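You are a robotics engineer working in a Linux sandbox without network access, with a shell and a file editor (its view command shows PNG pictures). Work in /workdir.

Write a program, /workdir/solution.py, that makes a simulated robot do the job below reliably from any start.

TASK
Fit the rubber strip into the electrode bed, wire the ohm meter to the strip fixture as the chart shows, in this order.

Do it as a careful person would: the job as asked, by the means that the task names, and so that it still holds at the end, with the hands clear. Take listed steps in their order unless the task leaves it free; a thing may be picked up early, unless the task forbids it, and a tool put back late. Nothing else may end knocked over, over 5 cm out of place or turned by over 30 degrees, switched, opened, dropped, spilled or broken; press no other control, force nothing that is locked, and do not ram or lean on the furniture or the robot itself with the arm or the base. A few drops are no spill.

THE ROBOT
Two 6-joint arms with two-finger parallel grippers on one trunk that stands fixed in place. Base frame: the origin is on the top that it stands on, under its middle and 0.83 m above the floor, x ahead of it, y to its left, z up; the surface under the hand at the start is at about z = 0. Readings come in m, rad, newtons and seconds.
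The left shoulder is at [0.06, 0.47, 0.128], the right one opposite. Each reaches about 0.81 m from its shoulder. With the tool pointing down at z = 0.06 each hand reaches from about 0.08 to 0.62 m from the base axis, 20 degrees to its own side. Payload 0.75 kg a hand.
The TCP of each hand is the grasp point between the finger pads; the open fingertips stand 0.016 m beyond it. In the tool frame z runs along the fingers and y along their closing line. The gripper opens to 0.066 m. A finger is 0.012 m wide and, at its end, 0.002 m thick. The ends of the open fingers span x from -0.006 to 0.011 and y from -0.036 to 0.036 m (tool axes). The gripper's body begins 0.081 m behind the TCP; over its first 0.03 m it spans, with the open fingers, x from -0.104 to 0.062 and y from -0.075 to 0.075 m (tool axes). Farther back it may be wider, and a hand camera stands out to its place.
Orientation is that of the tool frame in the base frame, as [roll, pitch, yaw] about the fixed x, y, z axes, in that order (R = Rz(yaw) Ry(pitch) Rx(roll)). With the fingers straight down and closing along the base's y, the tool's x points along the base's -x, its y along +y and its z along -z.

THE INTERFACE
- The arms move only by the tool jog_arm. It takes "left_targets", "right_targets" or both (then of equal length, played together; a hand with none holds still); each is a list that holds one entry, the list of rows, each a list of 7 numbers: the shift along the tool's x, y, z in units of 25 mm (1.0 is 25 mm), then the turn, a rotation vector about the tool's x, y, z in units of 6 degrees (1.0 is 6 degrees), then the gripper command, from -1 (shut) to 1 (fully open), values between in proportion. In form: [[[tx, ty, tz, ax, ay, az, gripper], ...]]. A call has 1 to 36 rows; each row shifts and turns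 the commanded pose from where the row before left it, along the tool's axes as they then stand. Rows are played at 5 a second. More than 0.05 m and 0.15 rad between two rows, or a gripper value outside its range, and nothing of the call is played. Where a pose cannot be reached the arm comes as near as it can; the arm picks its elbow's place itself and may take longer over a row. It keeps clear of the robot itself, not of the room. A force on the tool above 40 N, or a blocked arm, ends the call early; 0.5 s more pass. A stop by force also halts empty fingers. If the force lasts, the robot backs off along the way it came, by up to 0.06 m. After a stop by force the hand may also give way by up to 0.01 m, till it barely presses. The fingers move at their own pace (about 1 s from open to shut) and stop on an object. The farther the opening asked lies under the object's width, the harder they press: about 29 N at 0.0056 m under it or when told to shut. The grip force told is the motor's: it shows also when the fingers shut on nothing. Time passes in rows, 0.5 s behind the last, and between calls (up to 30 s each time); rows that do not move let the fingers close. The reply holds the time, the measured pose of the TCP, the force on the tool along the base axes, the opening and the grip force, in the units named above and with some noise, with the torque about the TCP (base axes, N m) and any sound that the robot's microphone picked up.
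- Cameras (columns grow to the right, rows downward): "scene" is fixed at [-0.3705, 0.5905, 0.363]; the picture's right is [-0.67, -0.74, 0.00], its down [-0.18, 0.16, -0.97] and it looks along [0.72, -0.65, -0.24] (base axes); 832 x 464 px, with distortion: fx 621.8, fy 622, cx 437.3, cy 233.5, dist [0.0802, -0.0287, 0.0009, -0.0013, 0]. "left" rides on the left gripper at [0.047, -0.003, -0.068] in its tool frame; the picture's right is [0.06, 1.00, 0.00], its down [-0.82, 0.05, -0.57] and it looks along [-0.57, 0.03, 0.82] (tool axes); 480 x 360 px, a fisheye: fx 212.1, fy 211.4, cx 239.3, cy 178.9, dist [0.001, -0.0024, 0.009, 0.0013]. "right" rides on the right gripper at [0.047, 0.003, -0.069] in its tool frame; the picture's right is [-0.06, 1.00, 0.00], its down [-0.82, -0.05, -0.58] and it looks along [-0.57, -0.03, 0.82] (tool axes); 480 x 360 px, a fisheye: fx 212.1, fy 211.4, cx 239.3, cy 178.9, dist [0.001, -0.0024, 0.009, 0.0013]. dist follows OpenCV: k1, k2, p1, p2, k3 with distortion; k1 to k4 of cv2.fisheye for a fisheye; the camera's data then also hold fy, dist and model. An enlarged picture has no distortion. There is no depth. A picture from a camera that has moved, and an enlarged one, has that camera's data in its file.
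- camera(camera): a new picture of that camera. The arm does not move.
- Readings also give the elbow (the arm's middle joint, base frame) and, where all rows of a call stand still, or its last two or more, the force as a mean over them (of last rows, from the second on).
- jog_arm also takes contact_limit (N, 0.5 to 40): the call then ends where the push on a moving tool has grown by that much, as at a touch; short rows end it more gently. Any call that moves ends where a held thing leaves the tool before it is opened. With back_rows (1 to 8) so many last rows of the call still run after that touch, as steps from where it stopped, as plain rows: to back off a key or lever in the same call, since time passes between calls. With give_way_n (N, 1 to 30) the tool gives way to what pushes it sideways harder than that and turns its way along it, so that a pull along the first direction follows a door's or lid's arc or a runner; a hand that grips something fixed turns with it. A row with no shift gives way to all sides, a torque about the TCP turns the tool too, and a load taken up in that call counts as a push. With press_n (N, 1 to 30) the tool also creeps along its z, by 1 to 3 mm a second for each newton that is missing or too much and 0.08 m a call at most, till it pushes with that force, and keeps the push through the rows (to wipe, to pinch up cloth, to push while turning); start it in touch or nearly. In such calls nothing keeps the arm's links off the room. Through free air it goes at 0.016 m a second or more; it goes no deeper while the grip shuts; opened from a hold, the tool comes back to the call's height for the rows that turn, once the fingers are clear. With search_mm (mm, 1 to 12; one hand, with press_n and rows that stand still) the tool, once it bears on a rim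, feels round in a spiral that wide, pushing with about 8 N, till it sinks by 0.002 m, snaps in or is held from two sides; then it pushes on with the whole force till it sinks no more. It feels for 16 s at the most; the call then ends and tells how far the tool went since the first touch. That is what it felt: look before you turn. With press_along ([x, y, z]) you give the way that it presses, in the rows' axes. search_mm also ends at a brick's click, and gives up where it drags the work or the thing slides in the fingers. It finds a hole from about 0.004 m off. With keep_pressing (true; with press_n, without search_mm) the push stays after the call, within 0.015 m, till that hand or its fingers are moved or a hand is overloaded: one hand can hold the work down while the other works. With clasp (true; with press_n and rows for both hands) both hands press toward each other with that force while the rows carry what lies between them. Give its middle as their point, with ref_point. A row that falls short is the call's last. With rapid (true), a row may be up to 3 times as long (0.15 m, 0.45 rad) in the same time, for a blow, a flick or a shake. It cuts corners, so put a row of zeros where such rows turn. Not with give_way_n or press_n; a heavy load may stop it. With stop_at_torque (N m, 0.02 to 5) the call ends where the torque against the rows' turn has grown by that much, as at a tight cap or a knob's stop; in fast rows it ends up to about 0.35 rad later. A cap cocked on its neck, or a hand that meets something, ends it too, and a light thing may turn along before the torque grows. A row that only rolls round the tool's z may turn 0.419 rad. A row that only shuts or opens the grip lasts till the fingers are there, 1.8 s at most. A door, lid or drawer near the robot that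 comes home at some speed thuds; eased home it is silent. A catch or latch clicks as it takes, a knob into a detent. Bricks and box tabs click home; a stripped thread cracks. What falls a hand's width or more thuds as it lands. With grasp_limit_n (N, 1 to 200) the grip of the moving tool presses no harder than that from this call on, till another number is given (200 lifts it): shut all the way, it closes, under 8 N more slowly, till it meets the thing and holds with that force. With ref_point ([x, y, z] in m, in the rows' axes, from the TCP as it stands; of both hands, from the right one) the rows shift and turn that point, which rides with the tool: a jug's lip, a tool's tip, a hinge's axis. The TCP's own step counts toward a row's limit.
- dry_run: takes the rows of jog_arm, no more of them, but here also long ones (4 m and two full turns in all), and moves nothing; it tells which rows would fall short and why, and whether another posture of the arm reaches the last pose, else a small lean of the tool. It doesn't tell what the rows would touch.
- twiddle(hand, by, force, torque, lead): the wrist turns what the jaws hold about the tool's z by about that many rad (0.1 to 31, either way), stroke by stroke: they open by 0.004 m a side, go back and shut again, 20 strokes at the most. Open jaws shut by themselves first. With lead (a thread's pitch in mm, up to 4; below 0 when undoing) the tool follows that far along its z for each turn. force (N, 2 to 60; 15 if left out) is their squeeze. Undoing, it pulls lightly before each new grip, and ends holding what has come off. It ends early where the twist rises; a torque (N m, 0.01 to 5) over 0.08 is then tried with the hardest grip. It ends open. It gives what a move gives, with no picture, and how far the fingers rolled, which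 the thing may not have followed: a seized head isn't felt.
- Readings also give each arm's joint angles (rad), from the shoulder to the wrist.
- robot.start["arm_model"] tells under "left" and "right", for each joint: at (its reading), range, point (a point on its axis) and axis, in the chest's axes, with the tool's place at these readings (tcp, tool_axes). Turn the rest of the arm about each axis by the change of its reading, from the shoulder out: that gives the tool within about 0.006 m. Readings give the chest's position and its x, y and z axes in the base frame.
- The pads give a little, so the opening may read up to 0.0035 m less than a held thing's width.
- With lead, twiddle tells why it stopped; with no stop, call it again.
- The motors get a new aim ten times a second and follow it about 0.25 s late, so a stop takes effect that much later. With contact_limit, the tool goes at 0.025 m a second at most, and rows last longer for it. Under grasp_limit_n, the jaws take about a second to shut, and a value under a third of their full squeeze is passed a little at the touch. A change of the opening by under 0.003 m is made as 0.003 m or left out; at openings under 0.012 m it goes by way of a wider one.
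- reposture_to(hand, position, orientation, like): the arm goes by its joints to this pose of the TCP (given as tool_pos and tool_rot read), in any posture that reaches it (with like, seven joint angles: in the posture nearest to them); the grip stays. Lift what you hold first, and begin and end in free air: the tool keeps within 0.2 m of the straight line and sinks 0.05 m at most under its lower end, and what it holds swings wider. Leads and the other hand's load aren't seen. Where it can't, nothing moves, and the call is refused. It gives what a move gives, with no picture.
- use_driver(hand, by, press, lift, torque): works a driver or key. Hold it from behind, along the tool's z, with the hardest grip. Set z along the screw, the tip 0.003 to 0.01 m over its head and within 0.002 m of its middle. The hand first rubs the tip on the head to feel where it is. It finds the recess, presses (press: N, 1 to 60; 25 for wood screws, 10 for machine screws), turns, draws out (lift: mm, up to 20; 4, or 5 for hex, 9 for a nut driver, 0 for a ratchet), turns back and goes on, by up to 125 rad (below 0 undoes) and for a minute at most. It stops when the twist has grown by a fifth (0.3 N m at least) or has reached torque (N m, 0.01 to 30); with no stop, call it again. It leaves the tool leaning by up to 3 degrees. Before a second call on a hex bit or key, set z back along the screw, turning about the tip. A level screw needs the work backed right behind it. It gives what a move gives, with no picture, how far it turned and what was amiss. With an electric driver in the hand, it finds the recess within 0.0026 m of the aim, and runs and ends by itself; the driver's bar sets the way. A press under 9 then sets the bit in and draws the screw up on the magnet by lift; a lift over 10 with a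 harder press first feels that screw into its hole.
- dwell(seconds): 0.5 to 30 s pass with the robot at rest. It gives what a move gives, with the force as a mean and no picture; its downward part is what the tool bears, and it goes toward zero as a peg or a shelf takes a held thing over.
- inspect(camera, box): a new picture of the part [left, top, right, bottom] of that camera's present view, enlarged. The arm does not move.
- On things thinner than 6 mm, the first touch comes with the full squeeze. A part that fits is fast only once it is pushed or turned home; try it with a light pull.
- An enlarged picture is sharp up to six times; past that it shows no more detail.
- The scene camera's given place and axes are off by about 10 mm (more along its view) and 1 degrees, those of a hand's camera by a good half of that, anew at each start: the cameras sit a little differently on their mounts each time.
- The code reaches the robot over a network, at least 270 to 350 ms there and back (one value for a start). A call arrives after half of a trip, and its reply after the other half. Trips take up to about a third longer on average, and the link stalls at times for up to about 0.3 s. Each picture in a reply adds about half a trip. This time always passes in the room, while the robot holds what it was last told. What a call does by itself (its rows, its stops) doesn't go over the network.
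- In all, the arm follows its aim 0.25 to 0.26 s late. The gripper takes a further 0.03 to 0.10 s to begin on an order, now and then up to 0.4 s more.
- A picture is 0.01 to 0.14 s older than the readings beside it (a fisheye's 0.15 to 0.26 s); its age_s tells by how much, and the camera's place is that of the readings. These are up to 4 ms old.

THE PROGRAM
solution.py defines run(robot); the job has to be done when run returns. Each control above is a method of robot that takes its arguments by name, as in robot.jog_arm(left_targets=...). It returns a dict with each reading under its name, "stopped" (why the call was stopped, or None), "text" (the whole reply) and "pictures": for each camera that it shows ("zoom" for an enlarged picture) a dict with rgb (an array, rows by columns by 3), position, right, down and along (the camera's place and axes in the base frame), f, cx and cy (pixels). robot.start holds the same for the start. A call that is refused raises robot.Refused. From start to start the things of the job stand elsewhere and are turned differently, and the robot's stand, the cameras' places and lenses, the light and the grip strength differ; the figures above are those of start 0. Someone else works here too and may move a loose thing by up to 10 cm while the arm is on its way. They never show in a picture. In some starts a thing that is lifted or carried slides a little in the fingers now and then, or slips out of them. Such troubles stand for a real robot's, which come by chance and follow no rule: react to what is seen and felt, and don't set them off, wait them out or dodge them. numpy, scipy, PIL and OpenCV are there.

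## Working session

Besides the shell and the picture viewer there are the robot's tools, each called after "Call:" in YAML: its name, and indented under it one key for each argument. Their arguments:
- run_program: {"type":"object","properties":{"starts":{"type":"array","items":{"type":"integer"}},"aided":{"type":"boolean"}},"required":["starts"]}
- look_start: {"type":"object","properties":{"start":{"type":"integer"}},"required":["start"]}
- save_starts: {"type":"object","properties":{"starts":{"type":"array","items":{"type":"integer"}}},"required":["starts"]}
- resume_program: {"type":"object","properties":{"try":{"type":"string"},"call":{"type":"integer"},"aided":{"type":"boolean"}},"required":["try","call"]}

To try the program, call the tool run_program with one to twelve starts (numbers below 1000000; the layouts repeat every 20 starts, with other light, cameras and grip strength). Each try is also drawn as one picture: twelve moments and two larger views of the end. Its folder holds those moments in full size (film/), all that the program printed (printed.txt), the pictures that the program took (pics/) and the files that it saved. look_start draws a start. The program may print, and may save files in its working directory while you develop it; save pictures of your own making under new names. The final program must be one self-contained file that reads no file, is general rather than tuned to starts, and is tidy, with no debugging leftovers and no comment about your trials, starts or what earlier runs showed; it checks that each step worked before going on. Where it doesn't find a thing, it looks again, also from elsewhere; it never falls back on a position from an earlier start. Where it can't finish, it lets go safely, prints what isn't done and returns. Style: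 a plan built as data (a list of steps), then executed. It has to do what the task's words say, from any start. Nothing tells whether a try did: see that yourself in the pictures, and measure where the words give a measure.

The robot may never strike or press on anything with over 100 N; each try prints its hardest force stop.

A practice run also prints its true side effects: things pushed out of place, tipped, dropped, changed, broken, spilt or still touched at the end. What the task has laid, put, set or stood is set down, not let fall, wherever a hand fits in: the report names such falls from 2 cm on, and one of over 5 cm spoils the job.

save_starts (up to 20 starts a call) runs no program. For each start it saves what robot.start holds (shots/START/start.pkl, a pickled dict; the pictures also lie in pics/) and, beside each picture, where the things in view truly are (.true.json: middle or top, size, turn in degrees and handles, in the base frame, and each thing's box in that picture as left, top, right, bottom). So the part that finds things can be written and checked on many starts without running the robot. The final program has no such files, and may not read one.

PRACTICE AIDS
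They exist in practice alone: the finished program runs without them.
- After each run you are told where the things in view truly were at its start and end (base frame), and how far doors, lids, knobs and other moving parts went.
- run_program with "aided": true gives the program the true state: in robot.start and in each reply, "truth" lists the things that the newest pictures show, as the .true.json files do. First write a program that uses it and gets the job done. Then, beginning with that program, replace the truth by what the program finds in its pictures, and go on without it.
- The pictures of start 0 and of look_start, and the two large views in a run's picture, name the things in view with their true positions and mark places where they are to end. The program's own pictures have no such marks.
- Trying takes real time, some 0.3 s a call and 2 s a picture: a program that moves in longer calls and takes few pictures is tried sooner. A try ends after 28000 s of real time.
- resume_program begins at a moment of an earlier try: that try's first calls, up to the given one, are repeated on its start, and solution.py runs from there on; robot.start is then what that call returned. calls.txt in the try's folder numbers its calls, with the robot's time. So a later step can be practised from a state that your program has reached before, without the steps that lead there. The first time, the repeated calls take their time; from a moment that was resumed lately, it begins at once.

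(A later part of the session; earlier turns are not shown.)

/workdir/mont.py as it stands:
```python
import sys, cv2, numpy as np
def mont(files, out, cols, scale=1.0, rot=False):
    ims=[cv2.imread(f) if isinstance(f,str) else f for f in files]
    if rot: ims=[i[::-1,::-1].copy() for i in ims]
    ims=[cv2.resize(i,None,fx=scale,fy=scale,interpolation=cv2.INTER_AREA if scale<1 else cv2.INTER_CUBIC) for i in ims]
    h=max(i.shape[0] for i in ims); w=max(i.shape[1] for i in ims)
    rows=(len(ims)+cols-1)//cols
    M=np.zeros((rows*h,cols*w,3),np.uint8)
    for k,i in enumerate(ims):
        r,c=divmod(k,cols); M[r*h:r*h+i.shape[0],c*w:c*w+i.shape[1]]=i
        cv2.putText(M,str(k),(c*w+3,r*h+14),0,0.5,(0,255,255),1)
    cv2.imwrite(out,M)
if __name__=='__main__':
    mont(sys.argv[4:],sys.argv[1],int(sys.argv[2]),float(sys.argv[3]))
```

Call:
run_program:
  starts: [520,521,522,523,524,535,527,529]
  aided: true

```text
start 520: the program ran to its end; ended at 824 s after 465 calls; force stops 0; side effects: none; picture: runs/035_start520/film.png
truly, at the start (base frame, m): rubber strip middle [0.389, -0.297, 0.019], turned -96.0 degrees; electrode bed top [0.387, -0.06, 0.067], turned -90.0 degrees; blue lead middle [0.146, 0.066, 0.011]; blue plug middle [0.165, 0.304, 0.014], turned -5.0 degrees; blue plug middle [0.127, -0.172, 0.014], turned -5.0 degrees; red lead middle [0.178, 0.064, 0.011]; red plug middle [0.197, 0.302, 0.014], turned -5.0 degrees; red plug middle [0.159, -0.175, 0.014], turned -5.0 degrees; green lead middle [0.21, 0.061, 0.011]; green plug middle [0.228, 0.299, 0.014], turned -5.0 degrees; green plug middle [0.191, -0.177, 0.014], turned -5.0 degrees; black lead middle [0.242, 0.059, 0.011]; black plug middle [0.26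, 0.297, 0.014], turned -5.0 degrees; black plug middle [0.223, -0.18, 0.014], turned -5.0 degrees; yellow lead middle [0.273, 0.056, 0.011]; yellow plug middle [0.292, 0.294, 0.014], turned -5.0 degrees
truly, at the end (base frame, m): rubber strip middle [0.389, -0.297, 0.019], turned -96.0 degrees; electrode bed top [0.387, -0.06, 0.067], turned -90.0 degrees; blue lead middle [0.146, 0.066, 0.011]; blue plug middle [0.165, 0.304, 0.014], turned -5.0 degrees; blue plug middle [0.127, -0.172, 0.014], turned -5.0 degrees; red lead middle [0.178, 0.064, 0.011]; red plug middle [0.197, 0.302, 0.014], turned -5.0 degrees; red plug middle [0.159, -0.175, 0.014], turned -5.0 degrees; green lead middle [0.21, 0.061, 0.011]; green plug middle [0.228, 0.299, 0.014], turned -5.0 degrees; green plug middle [0.191, -0.177, 0.014], turned -5.0 degrees; black lead middle [0.242, 0.059, 0.011]; black plug middle [0.26, 0.297, 0.014], turned -5.0 degrees; black plug middle [0.223, -0.18, 0.014], turned -5.0 degrees; yellow lead middle [0.273, 0.056, 0.011]; yellow plug middle [0.292, 0.294, 0.014], turned -5.0 degrees
Setback: the strip isn't where it was
Setback: the strip isn't where it was
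Setback: the strip isn't where it was
Setback: the strip isn't where it was
Setback: the strip isn't where it was
Setback: the strip isn't where it was
Setback: the strip isn't where it was
Setback: the strip isn't where it was
Setback: the strip isn't where it was
Setback: the strip isn't where it was
Could not fit the strip into the electrode bed. The strip isn't home. The red plug for the meter isn't home. The red plug for the fixture isn't home. The yellow plug for the meter isn't home. The yellow plug for the fixture isn't home. The green plug for the meter isn't home. The green plug for the fixture isn't home. The blue plug for the meter isn't home. The blue plug for the fixture isn't home. The black plug for the meter isn't home. The black plug for the fixture isn't home.

start 521: the program ran to its end; ended at 1492 s after 966 calls; force stops 0; side effects: none; picture: runs/035_start521/film.png
truly, at the start (base frame, m): rubber strip middle [0.322, -0.347, 0.019], turned -102.0 degrees; electrode bed top [0.337, -0.11, 0.067], turned -90.0 degrees; blue lead middle [0.114, 0.076, 0.011]; blue plug middle [0.133, 0.315, 0.014], turned -5.0 degrees; blue plug middle [0.095, -0.162, 0.014], turned -5.0 degrees; red lead middle [0.146, 0.074, 0.011]; red plug middle [0.165, 0.312, 0.014], turned -5.0 degrees; red plug middle [0.127, -0.164, 0.014], turned -5.0 degrees; green lead middle [0.178, 0.071, 0.011]; green plug middle [0.197, 0.31, 0.014], turned -5.0 degrees; green plug middle [0.159, -0.167, 0.014], turned -5.0 degrees; black lead middle [0.21, 0.069, 0.011]; black plug middle [0.229, 0.307, 0.014], turned -5.0 degrees; black plug middle [0.191, -0.169, 0.014], turned -5.0 degrees; yellow lead middle [0.242, 0.066, 0.011]; yellow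 plug middle [0.261, 0.304, 0.014], turned -5.0 degrees
truly, at the end (base frame, m): rubber strip middle [0.337, -0.111, 0.07], turned -90.0 degrees; electrode bed top [0.338, -0.111, 0.067], turned -90.0 degrees; blue lead middle [0.109, 0.077, 0.011]; blue plug middle [0.133, 0.315, 0.014], turned -5.0 degrees; blue plug middle [0.095, -0.16, 0.014], turned 0.0 degrees; red lead middle [0.146, 0.074, 0.011]; red plug middle [0.165, 0.312, 0.014], turned -5.0 degrees; red plug middle [0.127, -0.164, 0.014], turned -5.0 degrees; green lead middle [0.174, 0.072, 0.011]; green plug middle [0.197, 0.309, 0.014], turned -4.0 degrees; green plug middle [0.159, -0.166, 0.014], turned -3.0 degrees; black lead middle [0.212, 0.01, 0.019]; black plug middle [0.275, 0.064, 0.011], turned -129.0 degrees; black plug middle [0.289, -0.143, 0.032], turned 90.0 degrees; yellow lead middle [0.173, 0.023, 0.019]; yellow plug middle [0.291, 0.142, 0.032], turned -90.0 degrees
Setback: the held thing left the tool
Setback: the strip isn't in the fingers
Setback: the strip isn't where it was
Setback: the strip isn't in the fingers
Setback: the fingers don't get down to the strip
Setback: the strip isn't where it was
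Setback: the held thing left the tool
Setback: the held thing left the tool
Setback: the black plug for the meter isn't where it was
Setback: the black plug for the meter can't be found
Setback: the black plug for the meter isn't where it was
Setback: there is no room to take the black plug for the meter
Setback: the black plug for the meter can't be found
Setback: the black plug for the meter isn't where it was
Setback: there is no room to take the black plug for the meter
Setback: the black plug for the meter can't be found
Setback: the black plug for the meter can't be found
Could not wire lead 2 of 5. The red plug for the meter isn't home. The red plug for the fixture isn't home. The green plug for the meter isn't home. The green plug for the fixture isn't home. The blue plug for the meter isn't home. The blue plug for the fixture isn't home. The black plug for the meter isn't home.

start 522: the program ran to its end; ended at 882 s after 592 calls; force stops 0; side effects: none; picture: runs/035_start522/film.png
truly, at the start (base frame, m): rubber strip middle [0.401, -0.288, 0.019], turned -85.0 degrees; electrode bed top [0.387, -0.11, 0.067], turned -90.0 degrees; blue lead middle [0.145, 0.021, 0.011]; blue plug middle [0.11, 0.257, 0.014], turned 8.0 degrees; blue plug middle [0.18, -0.215, 0.014], turned 8.0 degrees; red lead middle [0.177, 0.026, 0.011]; red plug middle [0.141, 0.262, 0.014], turned 8.0 degrees; red plug middle [0.212, -0.211, 0.014], turned 8.0 degrees; green lead middle [0.208, 0.03, 0.011]; green plug middle [0.173, 0.267, 0.014], turned 8.0 degrees; green plug middle [0.243, -0.206, 0.014], turned 8.0 degrees; black lead middle [0.24, 0.035, 0.011]; black plug middle [0.205, 0.271, 0.014], turned 8.0 degrees; black plug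 middle [0.275, -0.201, 0.014], turned 8.0 degrees; yellow lead middle [0.271, 0.04, 0.011]; yellow plug middle [0.236, 0.276, 0.014], turned 8.0 degrees
truly, at the end (base frame, m): rubber strip middle [0.387, -0.109, 0.07], turned -90.0 degrees; electrode bed top [0.388, -0.11, 0.067], turned -90.0 degrees; blue lead middle [0.146, 0.021, 0.011]; blue plug middle [0.111, 0.257, 0.014], turned 8.0 degrees; blue plug middle [0.181, -0.215, 0.014], turned 9.0 degrees; red lead middle [0.177, 0.026, 0.011]; red plug middle [0.142, 0.262, 0.014], turned 8.0 degrees; red plug middle [0.213, -0.211, 0.014], turned 9.0 degrees; green lead middle [0.209, 0.03, 0.011]; green plug middle [0.174, 0.267, 0.014], turned 8.0 degrees; green plug middle [0.244, -0.206, 0.014], turned 8.0 degrees; black lead middle [0.241, 0.035, 0.011]; black plug middle [0.206, 0.272, 0.014], turned 8.0 degrees; black plug middle [0.276, -0.201, 0.014], turned 8.0 degrees; yellow lead middle [0.248, 0.068, 0.015]; yellow plug middle [0.32, 0.255, 0.009], turned -69.0 degrees
Setback: the held thing left the tool
Setback: the held thing left the tool
Setback: the yellow plug for the meter sits badly in the fingers
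Setback: the yellow plug for the meter isn't where it was
Setback: the yellow plug for the meter sits badly in the fingers
Setback: the yellow plug for the meter isn't where it was
Setback: the yellow plug for the meter sits badly in the fingers
Setback: the yellow plug for the meter sits badly in the fingers
Setback: the yellow plug for the meter sits badly in the fingers
Setback: the yellow plug for the meter isn't where it was
Setback: the yellow plug for the meter isn't where it was
Could not wire lead 1 of 5. The red plug for the meter isn't home. The red plug for the fixture isn't home. The yellow plug for the meter isn't home. The green plug for the meter isn't home. The green plug for the fixture isn't home. The blue plug for the meter isn't home. The blue plug for the fixture isn't home. The black plug for the meter isn't home. The black plug for the fixture isn't home.

start 523: the program ran to its end; ended at 1376 s after 894 calls; force stops 0; side effects: none; picture: runs/035_start523/film.png
truly, at the start (base frame, m): rubber strip middle [0.354, -0.198, 0.019], turned -76.0 degrees; electrode bed top [0.338, -0.012, 0.067], turned -90.0 degrees; blue lead middle [0.12, -0.01, 0.011]; blue plug middle [0.135, 0.229, 0.014], turned -4.0 degrees; blue plug middle [0.105, -0.248, 0.014], turned -4.0 degrees; red lead middle [0.152, -0.012, 0.011]; red plug middle [0.167, 0.227, 0.014], turned -4.0 degrees; red plug middle [0.137, -0.25, 0.014], turned -4.0 degrees; green lead middle [0.184, -0.014, 0.011]; green plug middle [0.199, 0.225, 0.014], turned -4.0 degrees; green plug middle [0.169, -0.253, 0.014], turned -4.0 degrees; black lead middle [0.216, -0.016, 0.011]; black plug middle [0.231, 0.223, 0.014], turned -4.0 degrees; black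 plug middle [0.201, -0.255, 0.014], turned -4.0 degrees; yellow lead middle [0.248, -0.018, 0.011]; yellow plug middle [0.263, 0.22, 0.014], turned -4.0 degrees
truly, at the end (base frame, m): rubber strip middle [0.347, -0.013, 0.07], turned -91.0 degrees; electrode bed top [0.346, -0.012, 0.067], turned -91.0 degrees; blue lead middle [0.173, 0.089, 0.02]; blue plug middle [0.292, 0.178, 0.032], turned -90.0 degrees; blue plug middle [0.3, -0.011, 0.032], turned 89.0 degrees; red lead middle [0.177, 0.161, 0.021]; red plug middle [0.292, 0.274, 0.032], turned -90.0 degrees; red plug middle [0.3, 0.053, 0.032], turned 89.0 degrees; green lead middle [0.188, 0.067, 0.018]; green plug middle [0.292, 0.21, 0.032], turned -89.0 degrees; green plug middle [0.3, -0.075, 0.032], turned 89.0 degrees; black lead middle [0.177, 0.072, 0.02]; black plug middle [0.292, 0.146, 0.032], turned -90.0 degrees; black plug middle [0.3, -0.043, 0.032], turned 89.0 degrees; yellow lead middle [0.189, 0.104, 0.019]; yellow plug middle [0.292, 0.242, 0.032], turned -90.0 degrees
Setback: the held thing left the tool
Setback: the black plug for the meter isn't where it was
Setback: the black plug for the meter isn't where it was
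Setback: the black plug for the meter isn't where it was
Setback: the held thing left the tool
Setback: the black plug for the fixture isn't where it was
Setback: the black plug for the fixture can't be made out in the fingers
Setback: the held thing left the tool
Setback: there is no room to take the blue plug for the meter
Setback: there is no room to take the blue plug for the meter
The strip is in its bed and all five leads are plugged in.

start 524: the program ran to its end; ended at 1084 s after 659 calls; force stops 0; side effects: none; picture: runs/035_start524/film.png
truly, at the start (base frame, m): rubber strip middle [0.41, -0.258, 0.019], turned -86.0 degrees; electrode bed top [0.387, -0.06, 0.067], turned -90.0 degrees; blue lead middle [0.164, -0.033, 0.011]; blue plug middle [0.148, 0.206, 0.014], turned 4.0 degrees; blue plug middle [0.179, -0.271, 0.014], turned 4.0 degrees; red lead middle [0.196, -0.031, 0.011]; red plug middle [0.18, 0.208, 0.014], turned 4.0 degrees; red plug middle [0.211, -0.269, 0.014], turned 4.0 degrees; green lead middle [0.228, -0.028, 0.011]; green plug middle [0.212, 0.21, 0.014], turned 4.0 degrees; green plug middle [0.243, -0.267, 0.014], turned 4.0 degrees; black lead middle [0.26, -0.026, 0.011]; black plug middle [0.244, 0.212, 0.014], turned 4.0 degrees; black plug middle [0.275, -0.265, 0.014], turned 4.0 degrees; yellow lead middle [0.292, -0.024, 0.011]; yellow plug middle [0.276, 0.214, 0.014], turned 4.0 degrees
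truly, at the end (base frame, m): rubber strip middle [0.391, -0.059, 0.07], turned -90.0 degrees; electrode bed top [0.392, -0.059, 0.067], turned -90.0 degrees; blue lead middle [0.221, 0.03, 0.024]; blue plug middle [0.345, 0.125, 0.032], turned -88.0 degrees; blue plug middle [0.346, -0.059, 0.032], turned 90.0 degrees; red lead middle [0.224, 0.11, 0.02]; red plug middle [0.342, 0.221, 0.032], turned -88.0 degrees; red plug middle [0.346, 0.005, 0.032], turned 90.0 degrees; green lead middle [0.236, 0.024, 0.022]; green plug middle [0.344, 0.157, 0.032], turned -88.0 degrees; green plug middle [0.346, -0.123, 0.032], turned 90.0 degrees; black lead middle [0.225, 0.002, 0.019]; black plug middle [0.346, 0.093, 0.032], turned -89.0 degrees; black plug middle [0.346, -0.091, 0.032], turned 90.0 degrees; yellow lead middle [0.255, 0.037, 0.018]; yellow plug middle [0.343, 0.189, 0.032], turned -88.0 degrees
Setback: the strip isn't where it was
Setback: the strip isn't where it was
Setback: the strip isn't where it was
Setback: the strip isn't where it was
Setback: the held thing left the tool
Setback: the strip isn't where it was
Setback: the fixture isn't where it was
The strip is in its bed and all five leads are plugged in.

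start 535: the program ran to its end; ended at 501 s after 290 calls; force stops 0; side effects: fw rest was pushed out of place; picture: runs/035_start535/film.png
truly, at the start (base frame, m): rubber strip middle [0.408, -0.249, 0.019], turned -63.0 degrees; electrode bed top [0.385, -0.056, 0.067], turned -89.0 degrees; blue lead middle [0.136, 0.047, 0.011]; blue plug middle [0.166, 0.284, 0.014], turned -7.0 degrees; blue plug middle [0.105, -0.19, 0.014], turned -7.0 degrees; red lead middle [0.167, 0.043, 0.011]; red plug middle [0.198, 0.28, 0.014], turned -7.0 degrees; red plug middle [0.137, -0.195, 0.014], turned -7.0 degrees; green lead middle [0.199, 0.038, 0.011]; green plug middle [0.23, 0.275, 0.014], turned -7.0 degrees; green plug middle [0.169, -0.199, 0.014], turned -7.0 degrees; black lead middle [0.231, 0.034, 0.011]; black plug middle [0.261, 0.271, 0.014], turned -7.0 degrees; black plug middle [0.2, -0.203, 0.014], turned -7.0 degrees; yellow lead middle [0.263, 0.03, 0.011]; yellow plug middle [0.293, 0.267, 0.014], turned -7.0 degrees
truly, at the end (base frame, m): rubber strip middle [0.436, -0.059, 0.063], turned -71.0 degrees; electrode bed top [0.385, -0.056, 0.067], turned -89.0 degrees; blue lead middle [0.136, 0.047, 0.011]; blue plug middle [0.166, 0.284, 0.014], turned -7.0 degrees; blue plug middle [0.105, -0.19, 0.014], turned -7.0 degrees; red lead middle [0.167, 0.043, 0.011]; red plug middle [0.198, 0.28, 0.014], turned -7.0 degrees; red plug middle [0.137, -0.195, 0.014], turned -7.0 degrees; green lead middle [0.199, 0.038, 0.011]; green plug middle [0.23, 0.275, 0.014], turned -7.0 degrees; green plug middle [0.169, -0.199, 0.014], turned -7.0 degrees; black lead middle [0.231, 0.034, 0.011]; black plug middle [0.261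, 0.271, 0.014], turned -7.0 degrees; black plug middle [0.2, -0.203, 0.014], turned -7.0 degrees; yellow lead middle [0.263, 0.03, 0.011]; yellow plug middle [0.293, 0.267, 0.014], turned -7.0 degrees
Setback: the strip isn't where it was
Setback: the strip isn't in the fingers
Setback: there is no room to take the strip
Setback: there is no room to take the strip
Setback: the strip can't be found
Setback: the strip can't be found
Setback: the fingers don't get down to the strip
Setback: there is no room to take the strip
Setback: the strip can't be found
Setback: the strip can't be found
Could not fit the strip into the electrode bed. The strip isn't home. The red plug for the meter isn't home. The red plug for the fixture isn't home. The yellow plug for the meter isn't home. The yellow plug for the fixture isn't home. The green plug for the meter isn't home. The green plug for the fixture isn't home. The blue plug for the meter isn't home. The blue plug for the fixture isn't home. The black plug for the meter isn't home. The black plug for the fixture isn't home.

start 527: the program ran to its end; ended at 589 s after 321 calls; force stops 0; side effects: none; picture: runs/035_start527/film.png
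truly, at the start (base frame, m): rubber strip middle [0.376, -0.401, 0.019], turned -117.0 degrees; electrode bed top [0.386, -0.157, 0.067], turned -89.0 degrees; blue lead middle [0.173, 0.038, 0.011]; blue plug middle [0.162, 0.277, 0.014], turned 3.0 degrees; blue plug middle [0.183, -0.201, 0.014], turned 2.0 degrees; red lead middle [0.204, 0.039, 0.011]; red plug middle [0.194, 0.278, 0.014], turned 3.0 degrees; red plug middle [0.215, -0.199, 0.014], turned 2.0 degrees; green lead middle [0.236, 0.041, 0.011]; green plug middle [0.226, 0.28, 0.014], turned 3.0 degrees; green plug middle [0.247, -0.198, 0.014], turned 2.0 degrees; black lead middle [0.268, 0.042, 0.011]; black plug middle [0.258, 0.281, 0.014], turned 3.0 degrees; black plug middle [0.279, -0.197, 0.014], turned 2.0 degrees; yellow lead middle [0.3, 0.044, 0.011]; yellow plug middle [0.29, 0.282, 0.014], turned 3.0 degrees
truly, at the end (base frame, m): rubber strip middle [0.389, -0.157, 0.07], turned -90.0 degrees; electrode bed top [0.388, -0.157, 0.067], turned -90.0 degrees; blue lead middle [0.219, -0.065, 0.02]; blue plug middle [0.342, 0.028, 0.032], turned -90.0 degrees; blue plug middle [0.342, -0.157, 0.032], turned 90.0 degrees; red lead middle [0.233, -0.015, 0.018]; red plug middle [0.342, 0.124, 0.032], turned -90.0 degrees; red plug middle [0.342, -0.093, 0.032], turned 90.0 degrees; green lead middle [0.234, -0.084, 0.019]; green plug middle [0.342, 0.06, 0.032], turned -90.0 degrees; green plug middle [0.342, -0.221, 0.032], turned 90.0 degrees; black lead middle [0.258, -0.045, 0.017]; black plug middle [0.342, -0.004, 0.032], turned -90.0 degrees; black plug middle [0.342, -0.189, 0.032], turned 90.0 degrees; yellow lead middle [0.291, -0.021, 0.017]; yellow plug middle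 [0.342, 0.092, 0.032], turned -90.0 degrees
Setback: the strip hasn't gone into the bed
Setback: the held thing left the tool
Setback: the held thing left the tool
The strip is in its bed and all five leads are plugged in.

start 529: the program ran to its end; ended at 1629 s after 997 calls; force stops 0; side effects: none; picture: runs/035_start529/film.png
truly, at the start (base frame, m): rubber strip middle [0.407, -0.245, 0.019], turned -102.0 degrees; electrode bed top [0.387, -0.06, 0.067], turned -90.0 degrees; blue lead middle [0.159, 0.014, 0.011]; blue plug middle [0.184, 0.251, 0.014], turned -6.0 degrees; blue plug middle [0.133, -0.224, 0.014], turned -6.0 degrees; red lead middle [0.191, 0.01, 0.011]; red plug middle [0.216, 0.248, 0.014], turned -6.0 degrees; red plug middle [0.165, -0.228, 0.014], turned -6.0 degrees; green lead middle [0.222, 0.007, 0.011]; green plug middle [0.248, 0.244, 0.014], turned -6.0 degrees; green plug middle [0.197, -0.231, 0.014], turned -6.0 degrees; black lead middle [0.254, 0.003, 0.011]; black plug middle [0.28, 0.241, 0.014], turned -6.0 degrees; black plug middle [0.229, -0.234, 0.014], turned -6.0 degrees; yellow lead middle [0.286, 0.0, 0.011]; yellow plug middle [0.312, 0.238, 0.014], turned -6.0 degrees
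truly, at the end (base frame, m): rubber strip middle [0.391, -0.061, 0.07], turned -88.0 degrees; electrode bed top [0.392, -0.062, 0.067], turned -88.0 degrees; blue lead middle [0.153, 0.015, 0.011]; blue plug middle [0.185, 0.251, 0.014], turned -6.0 degrees; blue plug middle [0.134, -0.222, 0.014], turned 1.0 degrees; red lead middle [0.168, 0.013, 0.011]; red plug middle [0.217, 0.245, 0.014], turned -8.0 degrees; red plug middle [0.166, -0.22, 0.014], turned 10.0 degrees; green lead middle [0.229, 0.007, 0.017]; green plug middle [0.31, 0.188, 0.041], turned -59.0 degrees; green plug middle [0.349, -0.127, 0.032], turned 92.0 degrees; black lead middle [0.223, 0.01, 0.022]; black plug middle [0.342, 0.096, 0.032], turned -90.0 degrees; black plug middle [0.348, -0.095, 0.032], turned 92.0 degrees; yellow lead middle [0.249, 0.048, 0.019]; yellow plug middle [0.341, 0.192, 0.032], turned -90.0 degrees
Setback: the strip isn't where it was
Setback: the strip isn't where it was
Setback: the strip isn't where it was
Setback: the strip isn't where it was
Setback: the strip isn't where it was
Setback: the strip isn't where it was
Setback: the strip hasn't gone into the bed
Setback: the strip hasn't gone into the bed
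Setback: the held thing left the tool
Setback: the green plug for the meter isn't where it was
Setback: the green plug for the meter isn't where it was
Setback: the green plug for the meter isn't where it was
Setback: the green plug for the meter isn't where it was
Setback: the green plug for the meter isn't where it was
Setback: the green plug for the meter isn't where it was
Setback: the green plug for the meter isn't where it was
Setback: the green plug for the meter isn't where it was
Setback: the green plug for the meter isn't where it was
Could not wire lead 3 of 5. The red plug for the meter isn't home. The red plug for the fixture isn't home. The green plug for the meter isn't home. The blue plug for the meter isn't home. The blue plug for the fixture isn't home.
```

```bash
cd /workdir; cat sh.sh fitsat.py pc.py; ./sh.sh 035_start520 20 60 | head -80; cat runs/035_start520/fits/index.txt | sed -n 15,50p
```

```text
#!/bin/bash
# sh.sh RUN FROM TO [grep -v pattern]
cd /workdir; awk -v a=$2 -v b=$3 '{n=substr($1,2)+0} n>=a && n<=b' runs/$1/log.txt | grep -v -E "${4:-  fit }" | cut -c1-${W:-140} | sed 's/^\[\([0-9]*\) [0-9]*s\]/\1/'
"""fitsat.py RUN OUT COLS SCALE call... : fits made at those calls (needs fits/index.txt)"""
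import sys
from mont import mont
run=sys.argv[1]; idx=[l.split() for l in open(f'runs/{run}/fits/index.txt')]
sel=[l for l in idx if l[1] in sys.argv[5:]]
for l in sel: print(*l)
mont([f'runs/{run}/fits/{l[0]}' for l in sel],sys.argv[2],int(sys.argv[3]),float(sys.argv[4]))
"""pc.py RUN OUT COLS SCALE call... : montage of pictures of recorded calls (hand pictures turned upright)"""
import sys,cv2,numpy as np
from dev import calls
from mont import mont
c=calls(sys.argv[1]); ims=[]
for k in sys.argv[5:]:
    for n,p in c[int(k)][2]['pictures'].items():
        im=p['rgb'][...,::-1]; ims.append(np.ascontiguousarray(im if n=='scene' else im[::-1,::-1]))
mont(ims,sys.argv[2],int(sys.argv[3]),float(sys.argv[4]))
27 > grasp strip
30 PRINT Setback: the strip isn't where it was
31 > search strip
015_box_shape.jpg 10 0.96 261
016_box_shape.jpg 11 0.88 368
017_box_shape.jpg 13 0.95 275
018_box_shape.jpg 14 0.98 356
019_box_shape.jpg 16 0.97 275
020_box_shape.jpg 17 0.94 385
021_box_shape.jpg 19 0.93 208
022_box_shape.jpg 20 0.99 158
023_box_shape.jpg 23 0.96 269
024_box_shape.jpg 23 0.87 343
025_Strip.jpg 27 0.79 126
026_Strip.jpg 27 0.79 126
027_Strip.jpg 30 0.50 74
028_Strip.jpg 34 0.48 51
029_Strip.jpg 34 0.43 56
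030_Strip.jpg 34 0.61 91
031_Strip.jpg 35 0.42 51
032_Strip.jpg 35 0.39 47
033_Strip.jpg 35 0.49 47
034_Strip.jpg 36 0.35 50
035_Strip.jpg 37 0.34 46
036_Strip.jpg 37 0.35 47
037_Strip.jpg 38 0.38 47
038_Strip.jpg 38 0.44 60
039_Strip.jpg 38 0.44 44
040_Strip.jpg 44 0.22 35
041_Strip.jpg 44 0.16 25
042_Strip.jpg 45 0.83 126
043_Strip.jpg 45 0.44 68
044_Strip.jpg 45 0.83 126
045_Strip.jpg 46 0.84 133
046_Strip.jpg 46 0.70 110
047_Strip.jpg 46 0.84 133
048_Strip.jpg 50 0.45 59
049_Strip.jpg 50 0.33 43
050_Strip.jpg 50 0.35 49
```

```bash
cd /workdir && python3 fitsat.py 035_start520 v/a.png 3 0.9 27 30 45 46 >/dev/null; python3 pc.py 035_start520 v/b.png 3 1 27 30 45; tail -5 runs/035_start520/log.txt; cat mont.py | head -20
```

```text
[413 722s] > find_boxes
[416 729s] > search strip
[460 800s] > grasp strip
[463 816s] PRINT Setback: the strip isn't where it was
[465 824s] PRINT Could not fit the strip into the electrode bed. The strip isn't home. The red plug for the meter isn't home. The red plug for the fixture isn't home. The yellow plug for the meter isn't home. The yellow plug for the fixture isn't home. The green plug for the meter isn't home. The green plug for the fixture isn't home. The blue plug for the meter isn't home. The blue plug for the fixture isn't home. The black plug for the meter isn't home. The black plug for the fixture isn't home.
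import sys, cv2, numpy as np
def mont(files, out, cols, scale=1.0, rot=False):
    ims=[cv2.imread(f) if isinstance(f,str) else f for f in files]
    if rot: ims=[i[::-1,::-1].copy() for i in ims]
    ims=[cv2.resize(i,None,fx=scale,fy=scale,interpolation=cv2.INTER_AREA if scale<1 else cv2.INTER_CUBIC) for i in ims]
    h=max(i.shape[0] for i in ims); w=max(i.shape[1] for i in ims)
    rows=(len(ims)+cols-1)//cols
    M=np.zeros((rows*h,cols*w,3),np.uint8)
    for k,i in enumerate(ims):
        r,c=divmod(k,cols); M[r*h:r*h+i.shape[0],c*w:c*w+i.shape[1]]=i
        cv2.putText(M,str(k),(c*w+3,r*h+14),0,0.5,(0,255,255),1)
    cv2.imwrite(out,M)
if __name__=='__main__':
    mont(sys.argv[4:],sys.argv[1],int(sys.argv[2]),float(sys.argv[3]))
```

View /workdir/v/a.png

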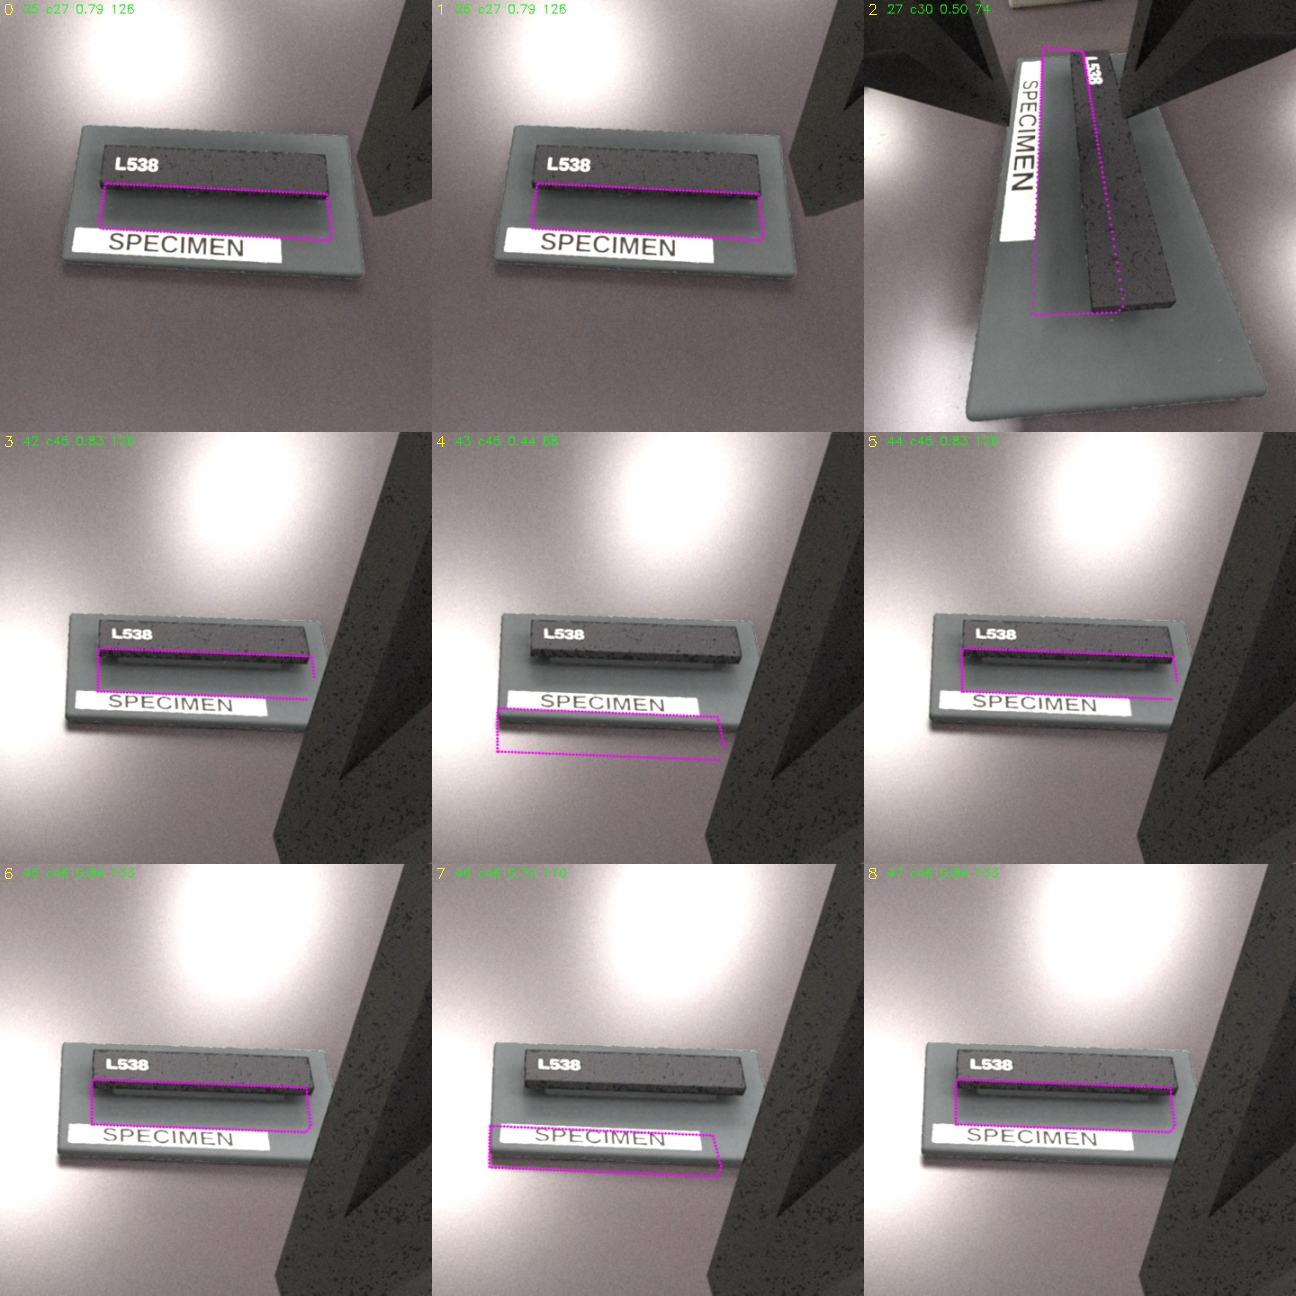

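```bash
cd /workdir && diff bak/07/p4_things.py p4_things.py; diff bak/07/p7_job.py p7_job.py
```

```text
77c77,102
< def likeness(rgb, colour, grain):
---
> def table_colour(picture):
>     """The table is the darkest part of what a picture shows at its level."""
>     flat, seen = picture.flatten(pose(X * 0.4), (0.6, 0.8), 4 * MM)
>     brightness = flat[seen].mean(1)
>     return np.median(flat[seen][brightness < np.percentile(brightness, 25)], 0)
> 
> 
> def redness(rgb):
>     return (rgb[..., 0] - rgb[..., 1]) / (rgb.mean(-1) + 1)
> 
> 
> def set_off(picture, colour):
>     """Black things are hardly darker than the table: for them, lighten whatever has its reddish tint."""
>     if colour != "black":
>         return picture
>     gain = np.interp(redness(blur(picture.rgb, 1.0)) - redness(picture.table), [-0.055, -0.025], [1, 1.6])
>     lighter = copy(picture)
>     lighter.rgb = np.minimum(picture.rgb * np.float32(gain)[..., None], 255)
>     return lighter
> 
> 
> def darkness(rgb, table):
>     return np.clip((1.7 - rgb.mean(-1) / table.mean()) / 0.4, 0, 1)
> 
> 
> def likeness(rgb, colour, grain, table):
82c107,108
<         return np.clip((1 - value / around) / 0.4, 0, 1) * np.clip((0.5 - saturation) / 0.15, 0, 1)
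---
>         grey = np.clip((0.5 - saturation) / 0.15, 0, 1)
>         return np.clip((1 - value / around) / 0.4, 0, 1) * grey * darkness(rgb, table)
89,90c115,116
<     flat, seen = picture.flatten(pose(middle), size, grain)
<     like = np.where(seen, likeness(flat, colour, grain), 0.25).astype(np.float32)
---
>     flat, seen = set_off(picture, colour).flatten(pose(middle), size, grain)
>     like = np.where(seen, likeness(flat, colour, grain, picture.table), 0.25).astype(np.float32)
9c9
<                  *[(x, side * (19 - 0.4 * z), z) for x, side, z in product([-2, 9], [1, -1], range(-15, 16, 6))]]) * MM
---
>                  *[(x, side * (19 - 0.4 * z), z) for x, side, z in product([-2, 9], [1, -1], range(-14, 11, 6))]]) * MM
15,18c15,18
<     `place` is where it was last seen, `rest` where it was taken from, `held` its pose in the hand. It is
<     `placed` from being brought to its seat on, `fast` once it has snapped in, and `home` once that has been
<     checked in a picture. Each new try at taking it uses the next of its APPROACHES: how wide the fingers
<     open, and how far along it they come down before they slide to their place.
---
>     `place` is where it was last seen or let go of, `rest` where it was taken from, `held` its pose in the hand.
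>     It is `placed` from being brought to its seat on, `fast` once it has snapped in, and `home` once that has
>     been checked in a picture. Each new try at taking it uses the next of its APPROACHES: how wide the fingers
>     open, where along it they grip, and how far along from there they come down before they slide to that place.
42c42
<     def fit(self, picture, guesses):
---
>     def fit(self, picture, guesses, least_share=0.65, least_count=25, least_step=2.0):
45d44
<         least_share, least_count = (self.LEAST_SHARE, 80) if self.held is None and not self.placed else (0.65, 25)
47c46
<             fit = fit_shape(picture, tone, self.shape, inv(picture.eye) @ expected, cov)
---
>             fit = fit_shape(picture, tone, self.shape, inv(picture.eye) @ expected, cov, least_step)
53a53,61
>     def fit_lying(self, picture, places):
>         """Its fit near one of some places where it may lie loose. It takes more to believe in this one."""
>         picture = set_off(picture, self.colour)
>         fit = self.fit(picture, [(place, self.LYING) for place in places], self.LEAST_SHARE, 80, 4.0)
>         if fit and self.colour == "black":
>             face, _ = picture.flatten(fit.T @ pose(self.FACE[0]), self.FACE[1], 1 * MM)
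>             return fit if darkness(face, picture.table).mean() > 0.7 else None
>         return fit
> 
62,63c70,71
<     WIDTH, HEIGHTS, LEAST_SHARE = 0.020, (0.019, 0.004, 0.065), 0.86
<     APPROACHES = [(0.038, 0), (0.030, 0)]
---
>     WIDTH, HEIGHTS, LEAST_SHARE = 0.020, (0.019, 0.004, 0.067), 0.72
>     APPROACHES = [(0.038, 0, 0), (0.027, 0, 0), (0.027, 0.014, 0), (0.027, -0.014, 0)]
64a73
>     FACE = ([0, 0, 0.003], (0.094, 0.016))  # the middle and the size of its top
75c84
<     def grasps(self):
---
>     def grasps(self, along):
77c86,87
<         middle, yaw = self.place[:3, 3], yaw_of(self.place) % np.pi
---
>         yaw = yaw_of(self.place) % np.pi
>         middle = apply(level(self.place[:3, 3], yaw), X * along)
89c99
<         self.place = fit.T if self.home else None
---
>         self.place, self.placed = fit.T if fit else seat, self.home
94c104,105
<     APPROACHES = [(0.022, 0), (0.020, 0.020), (0.024, -0.018), (0.020, 0.042), (0.028, 0)]
---
>     APPROACHES = [(opening, -0.018, aside)
>                   for opening, aside in ((0.022, 0), (0.020, 0.020), (0.024, -0.018), (0.020, 0.042), (0.028, 0))]
95a107
>     FACE = ([-0.015, 0, 0.004], (0.024, 0.008))
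106c118
<     def grasps(self):
---
>     def grasps(self, along):
108c120
<         middle, yaw = apply(self.place, [-18 * MM, 0, 0]), yaw_of(self.place)
---
>         middle, yaw = apply(self.place, X * along), yaw_of(self.place)
136,137c148,149
<         self.place = None if empty else seat @ pose(-X * out)
<         self.home = self.fast and not empty and out < 3.5 * MM
---
>         self.place, self.placed, self.fast = seat @ pose(-X * out), not empty, self.fast and not empty
>         self.home = self.fast and out < 3.5 * MM
210a223,224
>         self.mislaid = set(self.things)  # the things that have to be looked for before they are taken
>         self.false_places = []  # where a search has led to nothing that could be taken
234,236c248
<         for thing in sum(self.due, []):
<             if thing.held is None and not thing.placed:
<                 thing.place = None
---
>         self.mislaid.update(sum(self.due, []))
253c265
<                 thing.held = None
---
>                 thing.place, thing.held = thing.carried, None
283a296
>             arm.table = table_colour(picture)
370c383
<             thing.placed, thing.fast = thing.place is not None, False
---
>             thing.fast = False
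409,410c422
<         feet = [arm.chain.points[0][:2] for arm in self.rig.arms]
<         return [T for _, T in found if np.linalg.norm(T[:2, 3] - feet, axis=1).min() > 0.13]
---
>         return [T for _, T in found if self.may_lie_at(thing, T)]
412,432c424,430
<     def look_out(self, arms, lookout):
<         """A picture from each of these hands, high over the table, and the middle of what it shows."""
<         between = np.mean([box[1] for box in self.rig.boxes.values()]) / 3
<         places = {arm: np.multiply(lookout, [1, arm.sign, 1]) + Y * between for arm in arms}
<         for arm in arms:
<             arm.set_opening(FULL_OPENING)
<         self.travel({arm: hand_pose(place) for arm, place in places.items()})
<         return [(arm, self.rig.look(arm), place * [1, 1, 0] + X * 0.04) for arm, place in places.items()]
< 
<     def measure(self, thing, arm, place):
<         """Look closely with a hand at a place where the thing seems to lie; gives its fit, or None."""
<         picture = self.rig.look(arm, apply(place, thing.SPAN), margin=20)
<         guesses = [*self.spot(thing, picture, place[:3, 3], 0.2)[:2], place]
<         fit = thing.fit(picture, [(guess, thing.LYING) for guess in guesses if not self.is_taken(thing, guess)])
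<         return fit if fit and -0.006 < fit.T[2, 3] - self.floor_under(fit.T) < 0.035 else None
< 
<     def locate(self, thing, arm, picture, middle, size):
<         """The thing's pose at a place that a hand's picture suggests and a close look bears out, or None."""
<         guesses = self.spot(thing, picture, middle, size)[:3]
<         fits = [fit for guess in guesses if (fit := self.measure(thing, arm, guess))]
<         return max(fits, key=lambda fit: fit.share).T if fits else None
---
>     def may_lie_at(self, thing, T):
>         """Whether a place is on the table or on a box, and neither at an arm's foot nor another thing's seat."""
>         taken = [(arm.chain.points[0], 0.13) for arm in self.rig.arms]
>         taken += [(self.seat_of(other)[:3, 3], 0.025) for other in self.things
>                   if other.placed and other is not thing and other.colour == thing.colour]
>         return -0.006 < T[2, 3] - self.floor_under(T) < 0.035 \
>             and all(np.linalg.norm(T[:2, 3] - place[:2]) > radius for place, radius in taken)
442,445c440,477
<     def is_taken(self, thing, T):
<         """Whether what lies at T is another thing, already in its seat."""
<         return any(other.placed and other is not thing and other.colour == thing.colour
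<                    and np.linalg.norm((T - self.seat_of(other))[:2, 3]) < 0.025 for other in self.things)
---
>     def measure(self, thing, arm, place):
>         """Look closely with a hand at a place where the thing seems to lie; gives its fit, or None."""
>         picture = self.rig.look(arm, apply(place, thing.SPAN), margin=20)
>         fit = thing.fit_lying(picture, [*self.spot(thing, picture, place[:3, 3], 0.2)[:2], place])
>         return fit if fit and self.may_lie_at(thing, fit.T) else None
> 
>     def sightings(self, thing, arm, picture, middle, size):
>         """The thing's fits at places that a hand's picture suggests and a close look bears out."""
>         guesses = self.spot(thing, picture, middle, size)[:3]
>         return [fit for guess in guesses if (fit := self.measure(thing, arm, guess))]
> 
>     def settle_on(self, thing, fits):
>         if fits:
>             thing.place = max(fits, key=lambda fit: fit.share).T
>             self.mislaid.discard(thing)
> 
>     def look_out(self, hands):
>         """A picture from each of these hands in its pose, and the middle of what it shows of the table."""
>         self.park([arm for arm in self.rig.arms if arm not in hands])
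>         for arm in hands:
>             arm.set_opening(FULL_OPENING)
>         self.travel(hands)
>         return [(arm, self.rig.look(arm), apply(hand, [-0.04, 0, -hand[2, 3] / hand[2, 2]]))
>                 for arm, hand in hands.items()]
> 
>     def lookouts(self, things=()):
>         """Poses for the hands to look from: over where these things were last, then all over the table."""
>         for swing, thing in product((0, 35), things):
>             if thing.place is not None:
>                 place = np.r_[thing.place[:2, 3], self.floor_under(thing.place)]
>                 x, y, _ = place - thing.arm.chain.points[0]
>                 tilt = np.interp(np.hypot(x, y), [0.3, 0.5], [0, 25 * DEG])
>                 hand = hand_pose(place, np.arctan2(y, x) + swing * thing.arm.sign * DEG, tilt) @ pose(-Z * 0.18)
>                 if thing.arm.reaches(hand):
>                     yield {thing.arm: hand}
>         between = np.mean([box[1] for box in self.rig.boxes.values()]) / 3
>         for x, y, z in self.LOOKOUTS:
>             yield {arm: hand_pose([x, between + y * arm.sign, z]) for arm in self.rig.arms}
449,459c481,491
<         found, kind = [], things[0]
<         for lookout in self.LOOKOUTS:
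<             for arm, picture, middle in self.look_out(self.rig.arms, lookout):
<                 for height in kind.HEIGHTS:
<                     for guess in self.spot(kind, picture, middle + Z * height, 0.5)[:3]:
<                         if len(found) < len(things) and not self.is_taken(kind, guess) \
<                                 and all(np.linalg.norm((guess - T)[:2, 3]) > 0.04 for T in found):
<                             fit = self.measure(kind, arm, guess)
<                             if fit and all(np.linalg.norm((fit.T - T)[:2, 3]) > 0.01 for T in found):
<                                 found.append(fit.T)
<             if len(found) == len(things):
---
>         def worth(fit):
>             return fit.share - 0.1 * sum(np.linalg.norm((fit.T - T)[:2, 3]) < 0.02 for T in self.false_places)
> 
>         kind, fits, found = things[0], [], []
>         for hands in self.lookouts(things):
>             for (arm, picture, middle), height in product(self.look_out(hands), kind.HEIGHTS):
>                 fits += self.sightings(kind, arm, picture, middle + Z * height, 0.5)
>                 fits.sort(key=worth, reverse=True)
>                 found = fits[:1] + [fit for fit in fits if np.linalg.norm((fit.T - fits[0].T)[:2, 3]) > 0.02]
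>                 found = found[:len(things)]
>             if len(found) == len(things) and worth(found[-1]) > 0.9:
464,466c496,502
<             things = [min(things, key=lambda thing: np.linalg.norm(found[0][:3, 3] - thing.arm.chain.points[0]))]
<         for thing, T in zip(things, sorted(found, key=lambda T: -T[1, 3])):
<             thing.place = T
---
>             things = [min(things, key=lambda thing: np.linalg.norm(found[0].T[:3, 3] - thing.arm.chain.points[0]))]
>         for thing, fit in zip(things, sorted(found, key=lambda fit: -fit.T[1, 3])):
>             self.settle_on(thing, [fit])
> 
>     def rule_out(self, thing, why):
>         self.false_places.append(thing.place)
>         return Trouble(why)
472,473c508,509
<     def grasp_of(self, thing):
<         for hand in thing.grasps():
---
>     def grasp_of(self, thing, along):
>         for hand in thing.grasps(along):
476c512
<         raise Trouble(f"there is no room to take the {thing.name}")
---
>         raise self.rule_out(thing, f"there is no room to take the {thing.name}")
481c517
<         asides = {}
---
>         alongs, asides = {}, {}
483c519
<             opening, asides[thing] = thing.APPROACHES[0] if thing.placed else next(thing.approaches)
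---
>             opening, alongs[thing], asides[thing] = thing.APPROACHES[0] if thing.placed else next(thing.approaches)
485c521
<         hands = {thing: self.grasp_of(thing) for thing in things}
---
>         hands = {thing: self.grasp_of(thing, alongs[thing]) for thing in things}
492c528
<                         raise Trouble(f"the {thing.name} isn't where it was")
---
>                         raise self.rule_out(thing, f"the {thing.name} isn't where it was")
494c530
<             before, hands = hands, {thing: self.grasp_of(thing) for thing in things}
---
>             before, hands = hands, {thing: self.grasp_of(thing, alongs[thing]) for thing in things}
527a564
>         rig.ease([thing.arm for thing in hands])
531c568,569
<         if any(thing.place is None for thing in things):
---
>         if self.mislaid.intersection(things):
>             self.mislaid.update(things)
533c571
<         things = [thing for thing in things if thing.place is not None]
---
>         things = [thing for thing in things if thing not in self.mislaid]
596c634
<         strip.place = self.locate(strip, strip.arm, rig.look(strip.arm), beside + Z * strip.HEIGHTS[0], 0.4)
---
>         self.settle_on(strip, self.sightings(strip, strip.arm, rig.look(strip.arm), beside + Z * strip.HEIGHTS[0], 0.4))
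656c694
<         for arm, picture, middle in self.look_out(self.rig.arms, self.LOOKOUTS[0]):
---
>         for arm, picture, middle in self.look_out(next(self.lookouts())):
659c697
<                     plug.place = self.locate(plug, arm, picture, middle + [-0.04, 0, plug.HEIGHTS[0]], 0.32)
---
>                     self.settle_on(plug, self.sightings(plug, arm, picture, middle + [-0.04, 0, plug.HEIGHTS[0]], 0.32))
```

```bash
cd /workdir && cat replay.py t_dark6.py; ls dark; ls runs/034_*/data | head -20
```

```text
"""replay a recorded run offline (replies in recorded order), stop when `until(job,n)` or calls run out"""
import numpy as np, cv2, pickle, main as M
from dev import calls
np.set_printoptions(precision=2,suppress=True,linewidth=200)
class End(BaseException): pass
class Replay:
    class Refused(Exception): pass
    def __init__(s,run,upto=None):
        s.c=calls(run); s.start=s.c[0][2]; s.n=0; s.upto=upto or len(s.c)-1; s.truth=s.start.get('truth')
    def __getattr__(s,name):
        def call(**k):
            if s.n>=s.upto: raise End()
            n,kk,r=s.c[s.n+1]
            if n!=name: print('replay diverged at',s.n+1,n,name); raise End()
            s.n+=1; s.truth=r.get('truth',s.truth); return r
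        return call
def replay(run,upto=None,patch=None):
    robot=Replay(run,upto); job=M.Job(robot)
    if patch: patch(job)
    try:
        for _,step,*a in M.PLAN: step(job,*a)
    except (End,M.Trouble) as e: pass
    return job,robot
def checkpoints(run,method,which,tag=None):
    """pickle the job just before the k-th calls of a method -> ck/<run>_<method><k>.pkl"""
    import os; os.makedirs('ck',exist_ok=True); count=[0]
    robot=Replay(run); job=M.Job(robot); f=getattr(job,method)
    def g(*a):
        k=count[0]; count[0]+=1
        if k in which:
            rig=job.rig; r=rig.robot; rig.robot=None
            pickle.dump(({n:v for n,v in job.__dict__.items() if not callable(v)},dict(args=a),robot.n),open(f'ck/{run}_{method}{k}.pkl','wb')); rig.robot=r
            print(f'ck/{run}_{method}{k}.pkl call',robot.n,[getattr(x,'name',x) for y in a for x in (y if isinstance(y,(list,dict,set)) else [y])],flush=True)
            if k==max(which): raise End()
        return f(*a)
    setattr(job,method,g)
    try:
        for _,step,*a in M.PLAN: step(job,*a)
    except (End,M.Trouble): pass
from t_dark5 import *
import sys
base=M.likeness
class A: opening=.02
def inside(p,K,T,table):
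    pts=np.array([[x,y,3 if K is Strip else 6] for x in (np.linspace(-45,45,19) if K is Strip else np.linspace(-27,-3,9)) for y in ((-6,0,6) if K is Strip else (-3,0,3))])*MM
    P=apply(inv(p.eye)@T,pts); return np.percentile(sample(p.rgb,p.project(P)[None])[0].mean(-1),70)/table.mean()
ims=[]
for f,d in D:
    if d['kind']!=sys.argv[1]: continue
    table=TAB[f.split('/')[1],d['side']]; K=getattr(M,d['kind']); T=d['T']; s=f[14:17]+' %-5s '%d['tag']
    th=Strip(A) if K is Strip else Plug(A,'black','meter')
    M.likeness=lambda rgb,c,g:base(rgb,c,g)*np.clip((1.6-rgb.mean(-1)/table.mean())/.4,0,1)
    for name in ('zoom0','zoom1','near'):
        if name not in d['pics']: continue
        p=lighten(d['pics'][name],table); tone=tone_of(p,'black')
        h=min(K.HEIGHTS,key=lambda h:abs(h-T[2,3]))
        found=find_flat(p,'black',K.TEMPLATE,np.r_[T[:2,3],h],(.2,.2),.45)
        found=[G for sc,G in found if np.linalg.norm((G-T)[:2,3])<.025][:1]
        if not found: s+='  -- no guess --           |'; continue
        fit=fit_shape(p,tone,th.shape,inv(p.eye)@found[0],K.LYING,least=4)
        a=fit.share
        for cov in [spread([4,2,6],[10,4,2])]:
            f2=fit_shape(p,tone,th.shape,fit.T,cov,least=4)
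            if f2.share>fit.share+.02: fit=f2
        G=p.eye@fit.T; e=(inv(T)@G)[:3,3]*1000
        s+=' %.2f %.2f %5.1f %4.1f %4.1f i%.1f |'%(a,fit.share,*e,inside(p,K,G,table))
        if name!='zoom1': ims.append(cv2.resize(overlay(p,th.shape,fit.T,f'{f[14:17]} {fit.share:.2f}'),(200,200),interpolation=cv2.INTER_AREA))
    print(s,flush=True)
mont(ims,f'v/{sys.argv[1]}.png',8,1)
033_start500.pkl
033_start501.pkl
table.pkl
runs/034_start601/data:
055_top.pkl
116_front.pkl
136_side.pkl

runs/034_start602/data:
057_top.pkl
077_rim.pkl
096_stand.pkl
117_table.pkl
136_bed.pkl
201_front.pkl
220_side.pkl

runs/034_start605/data:
059_top.pkl
078_rim.pkl
095_stand.pkl
155_front.pkl
174_side.pkl
```

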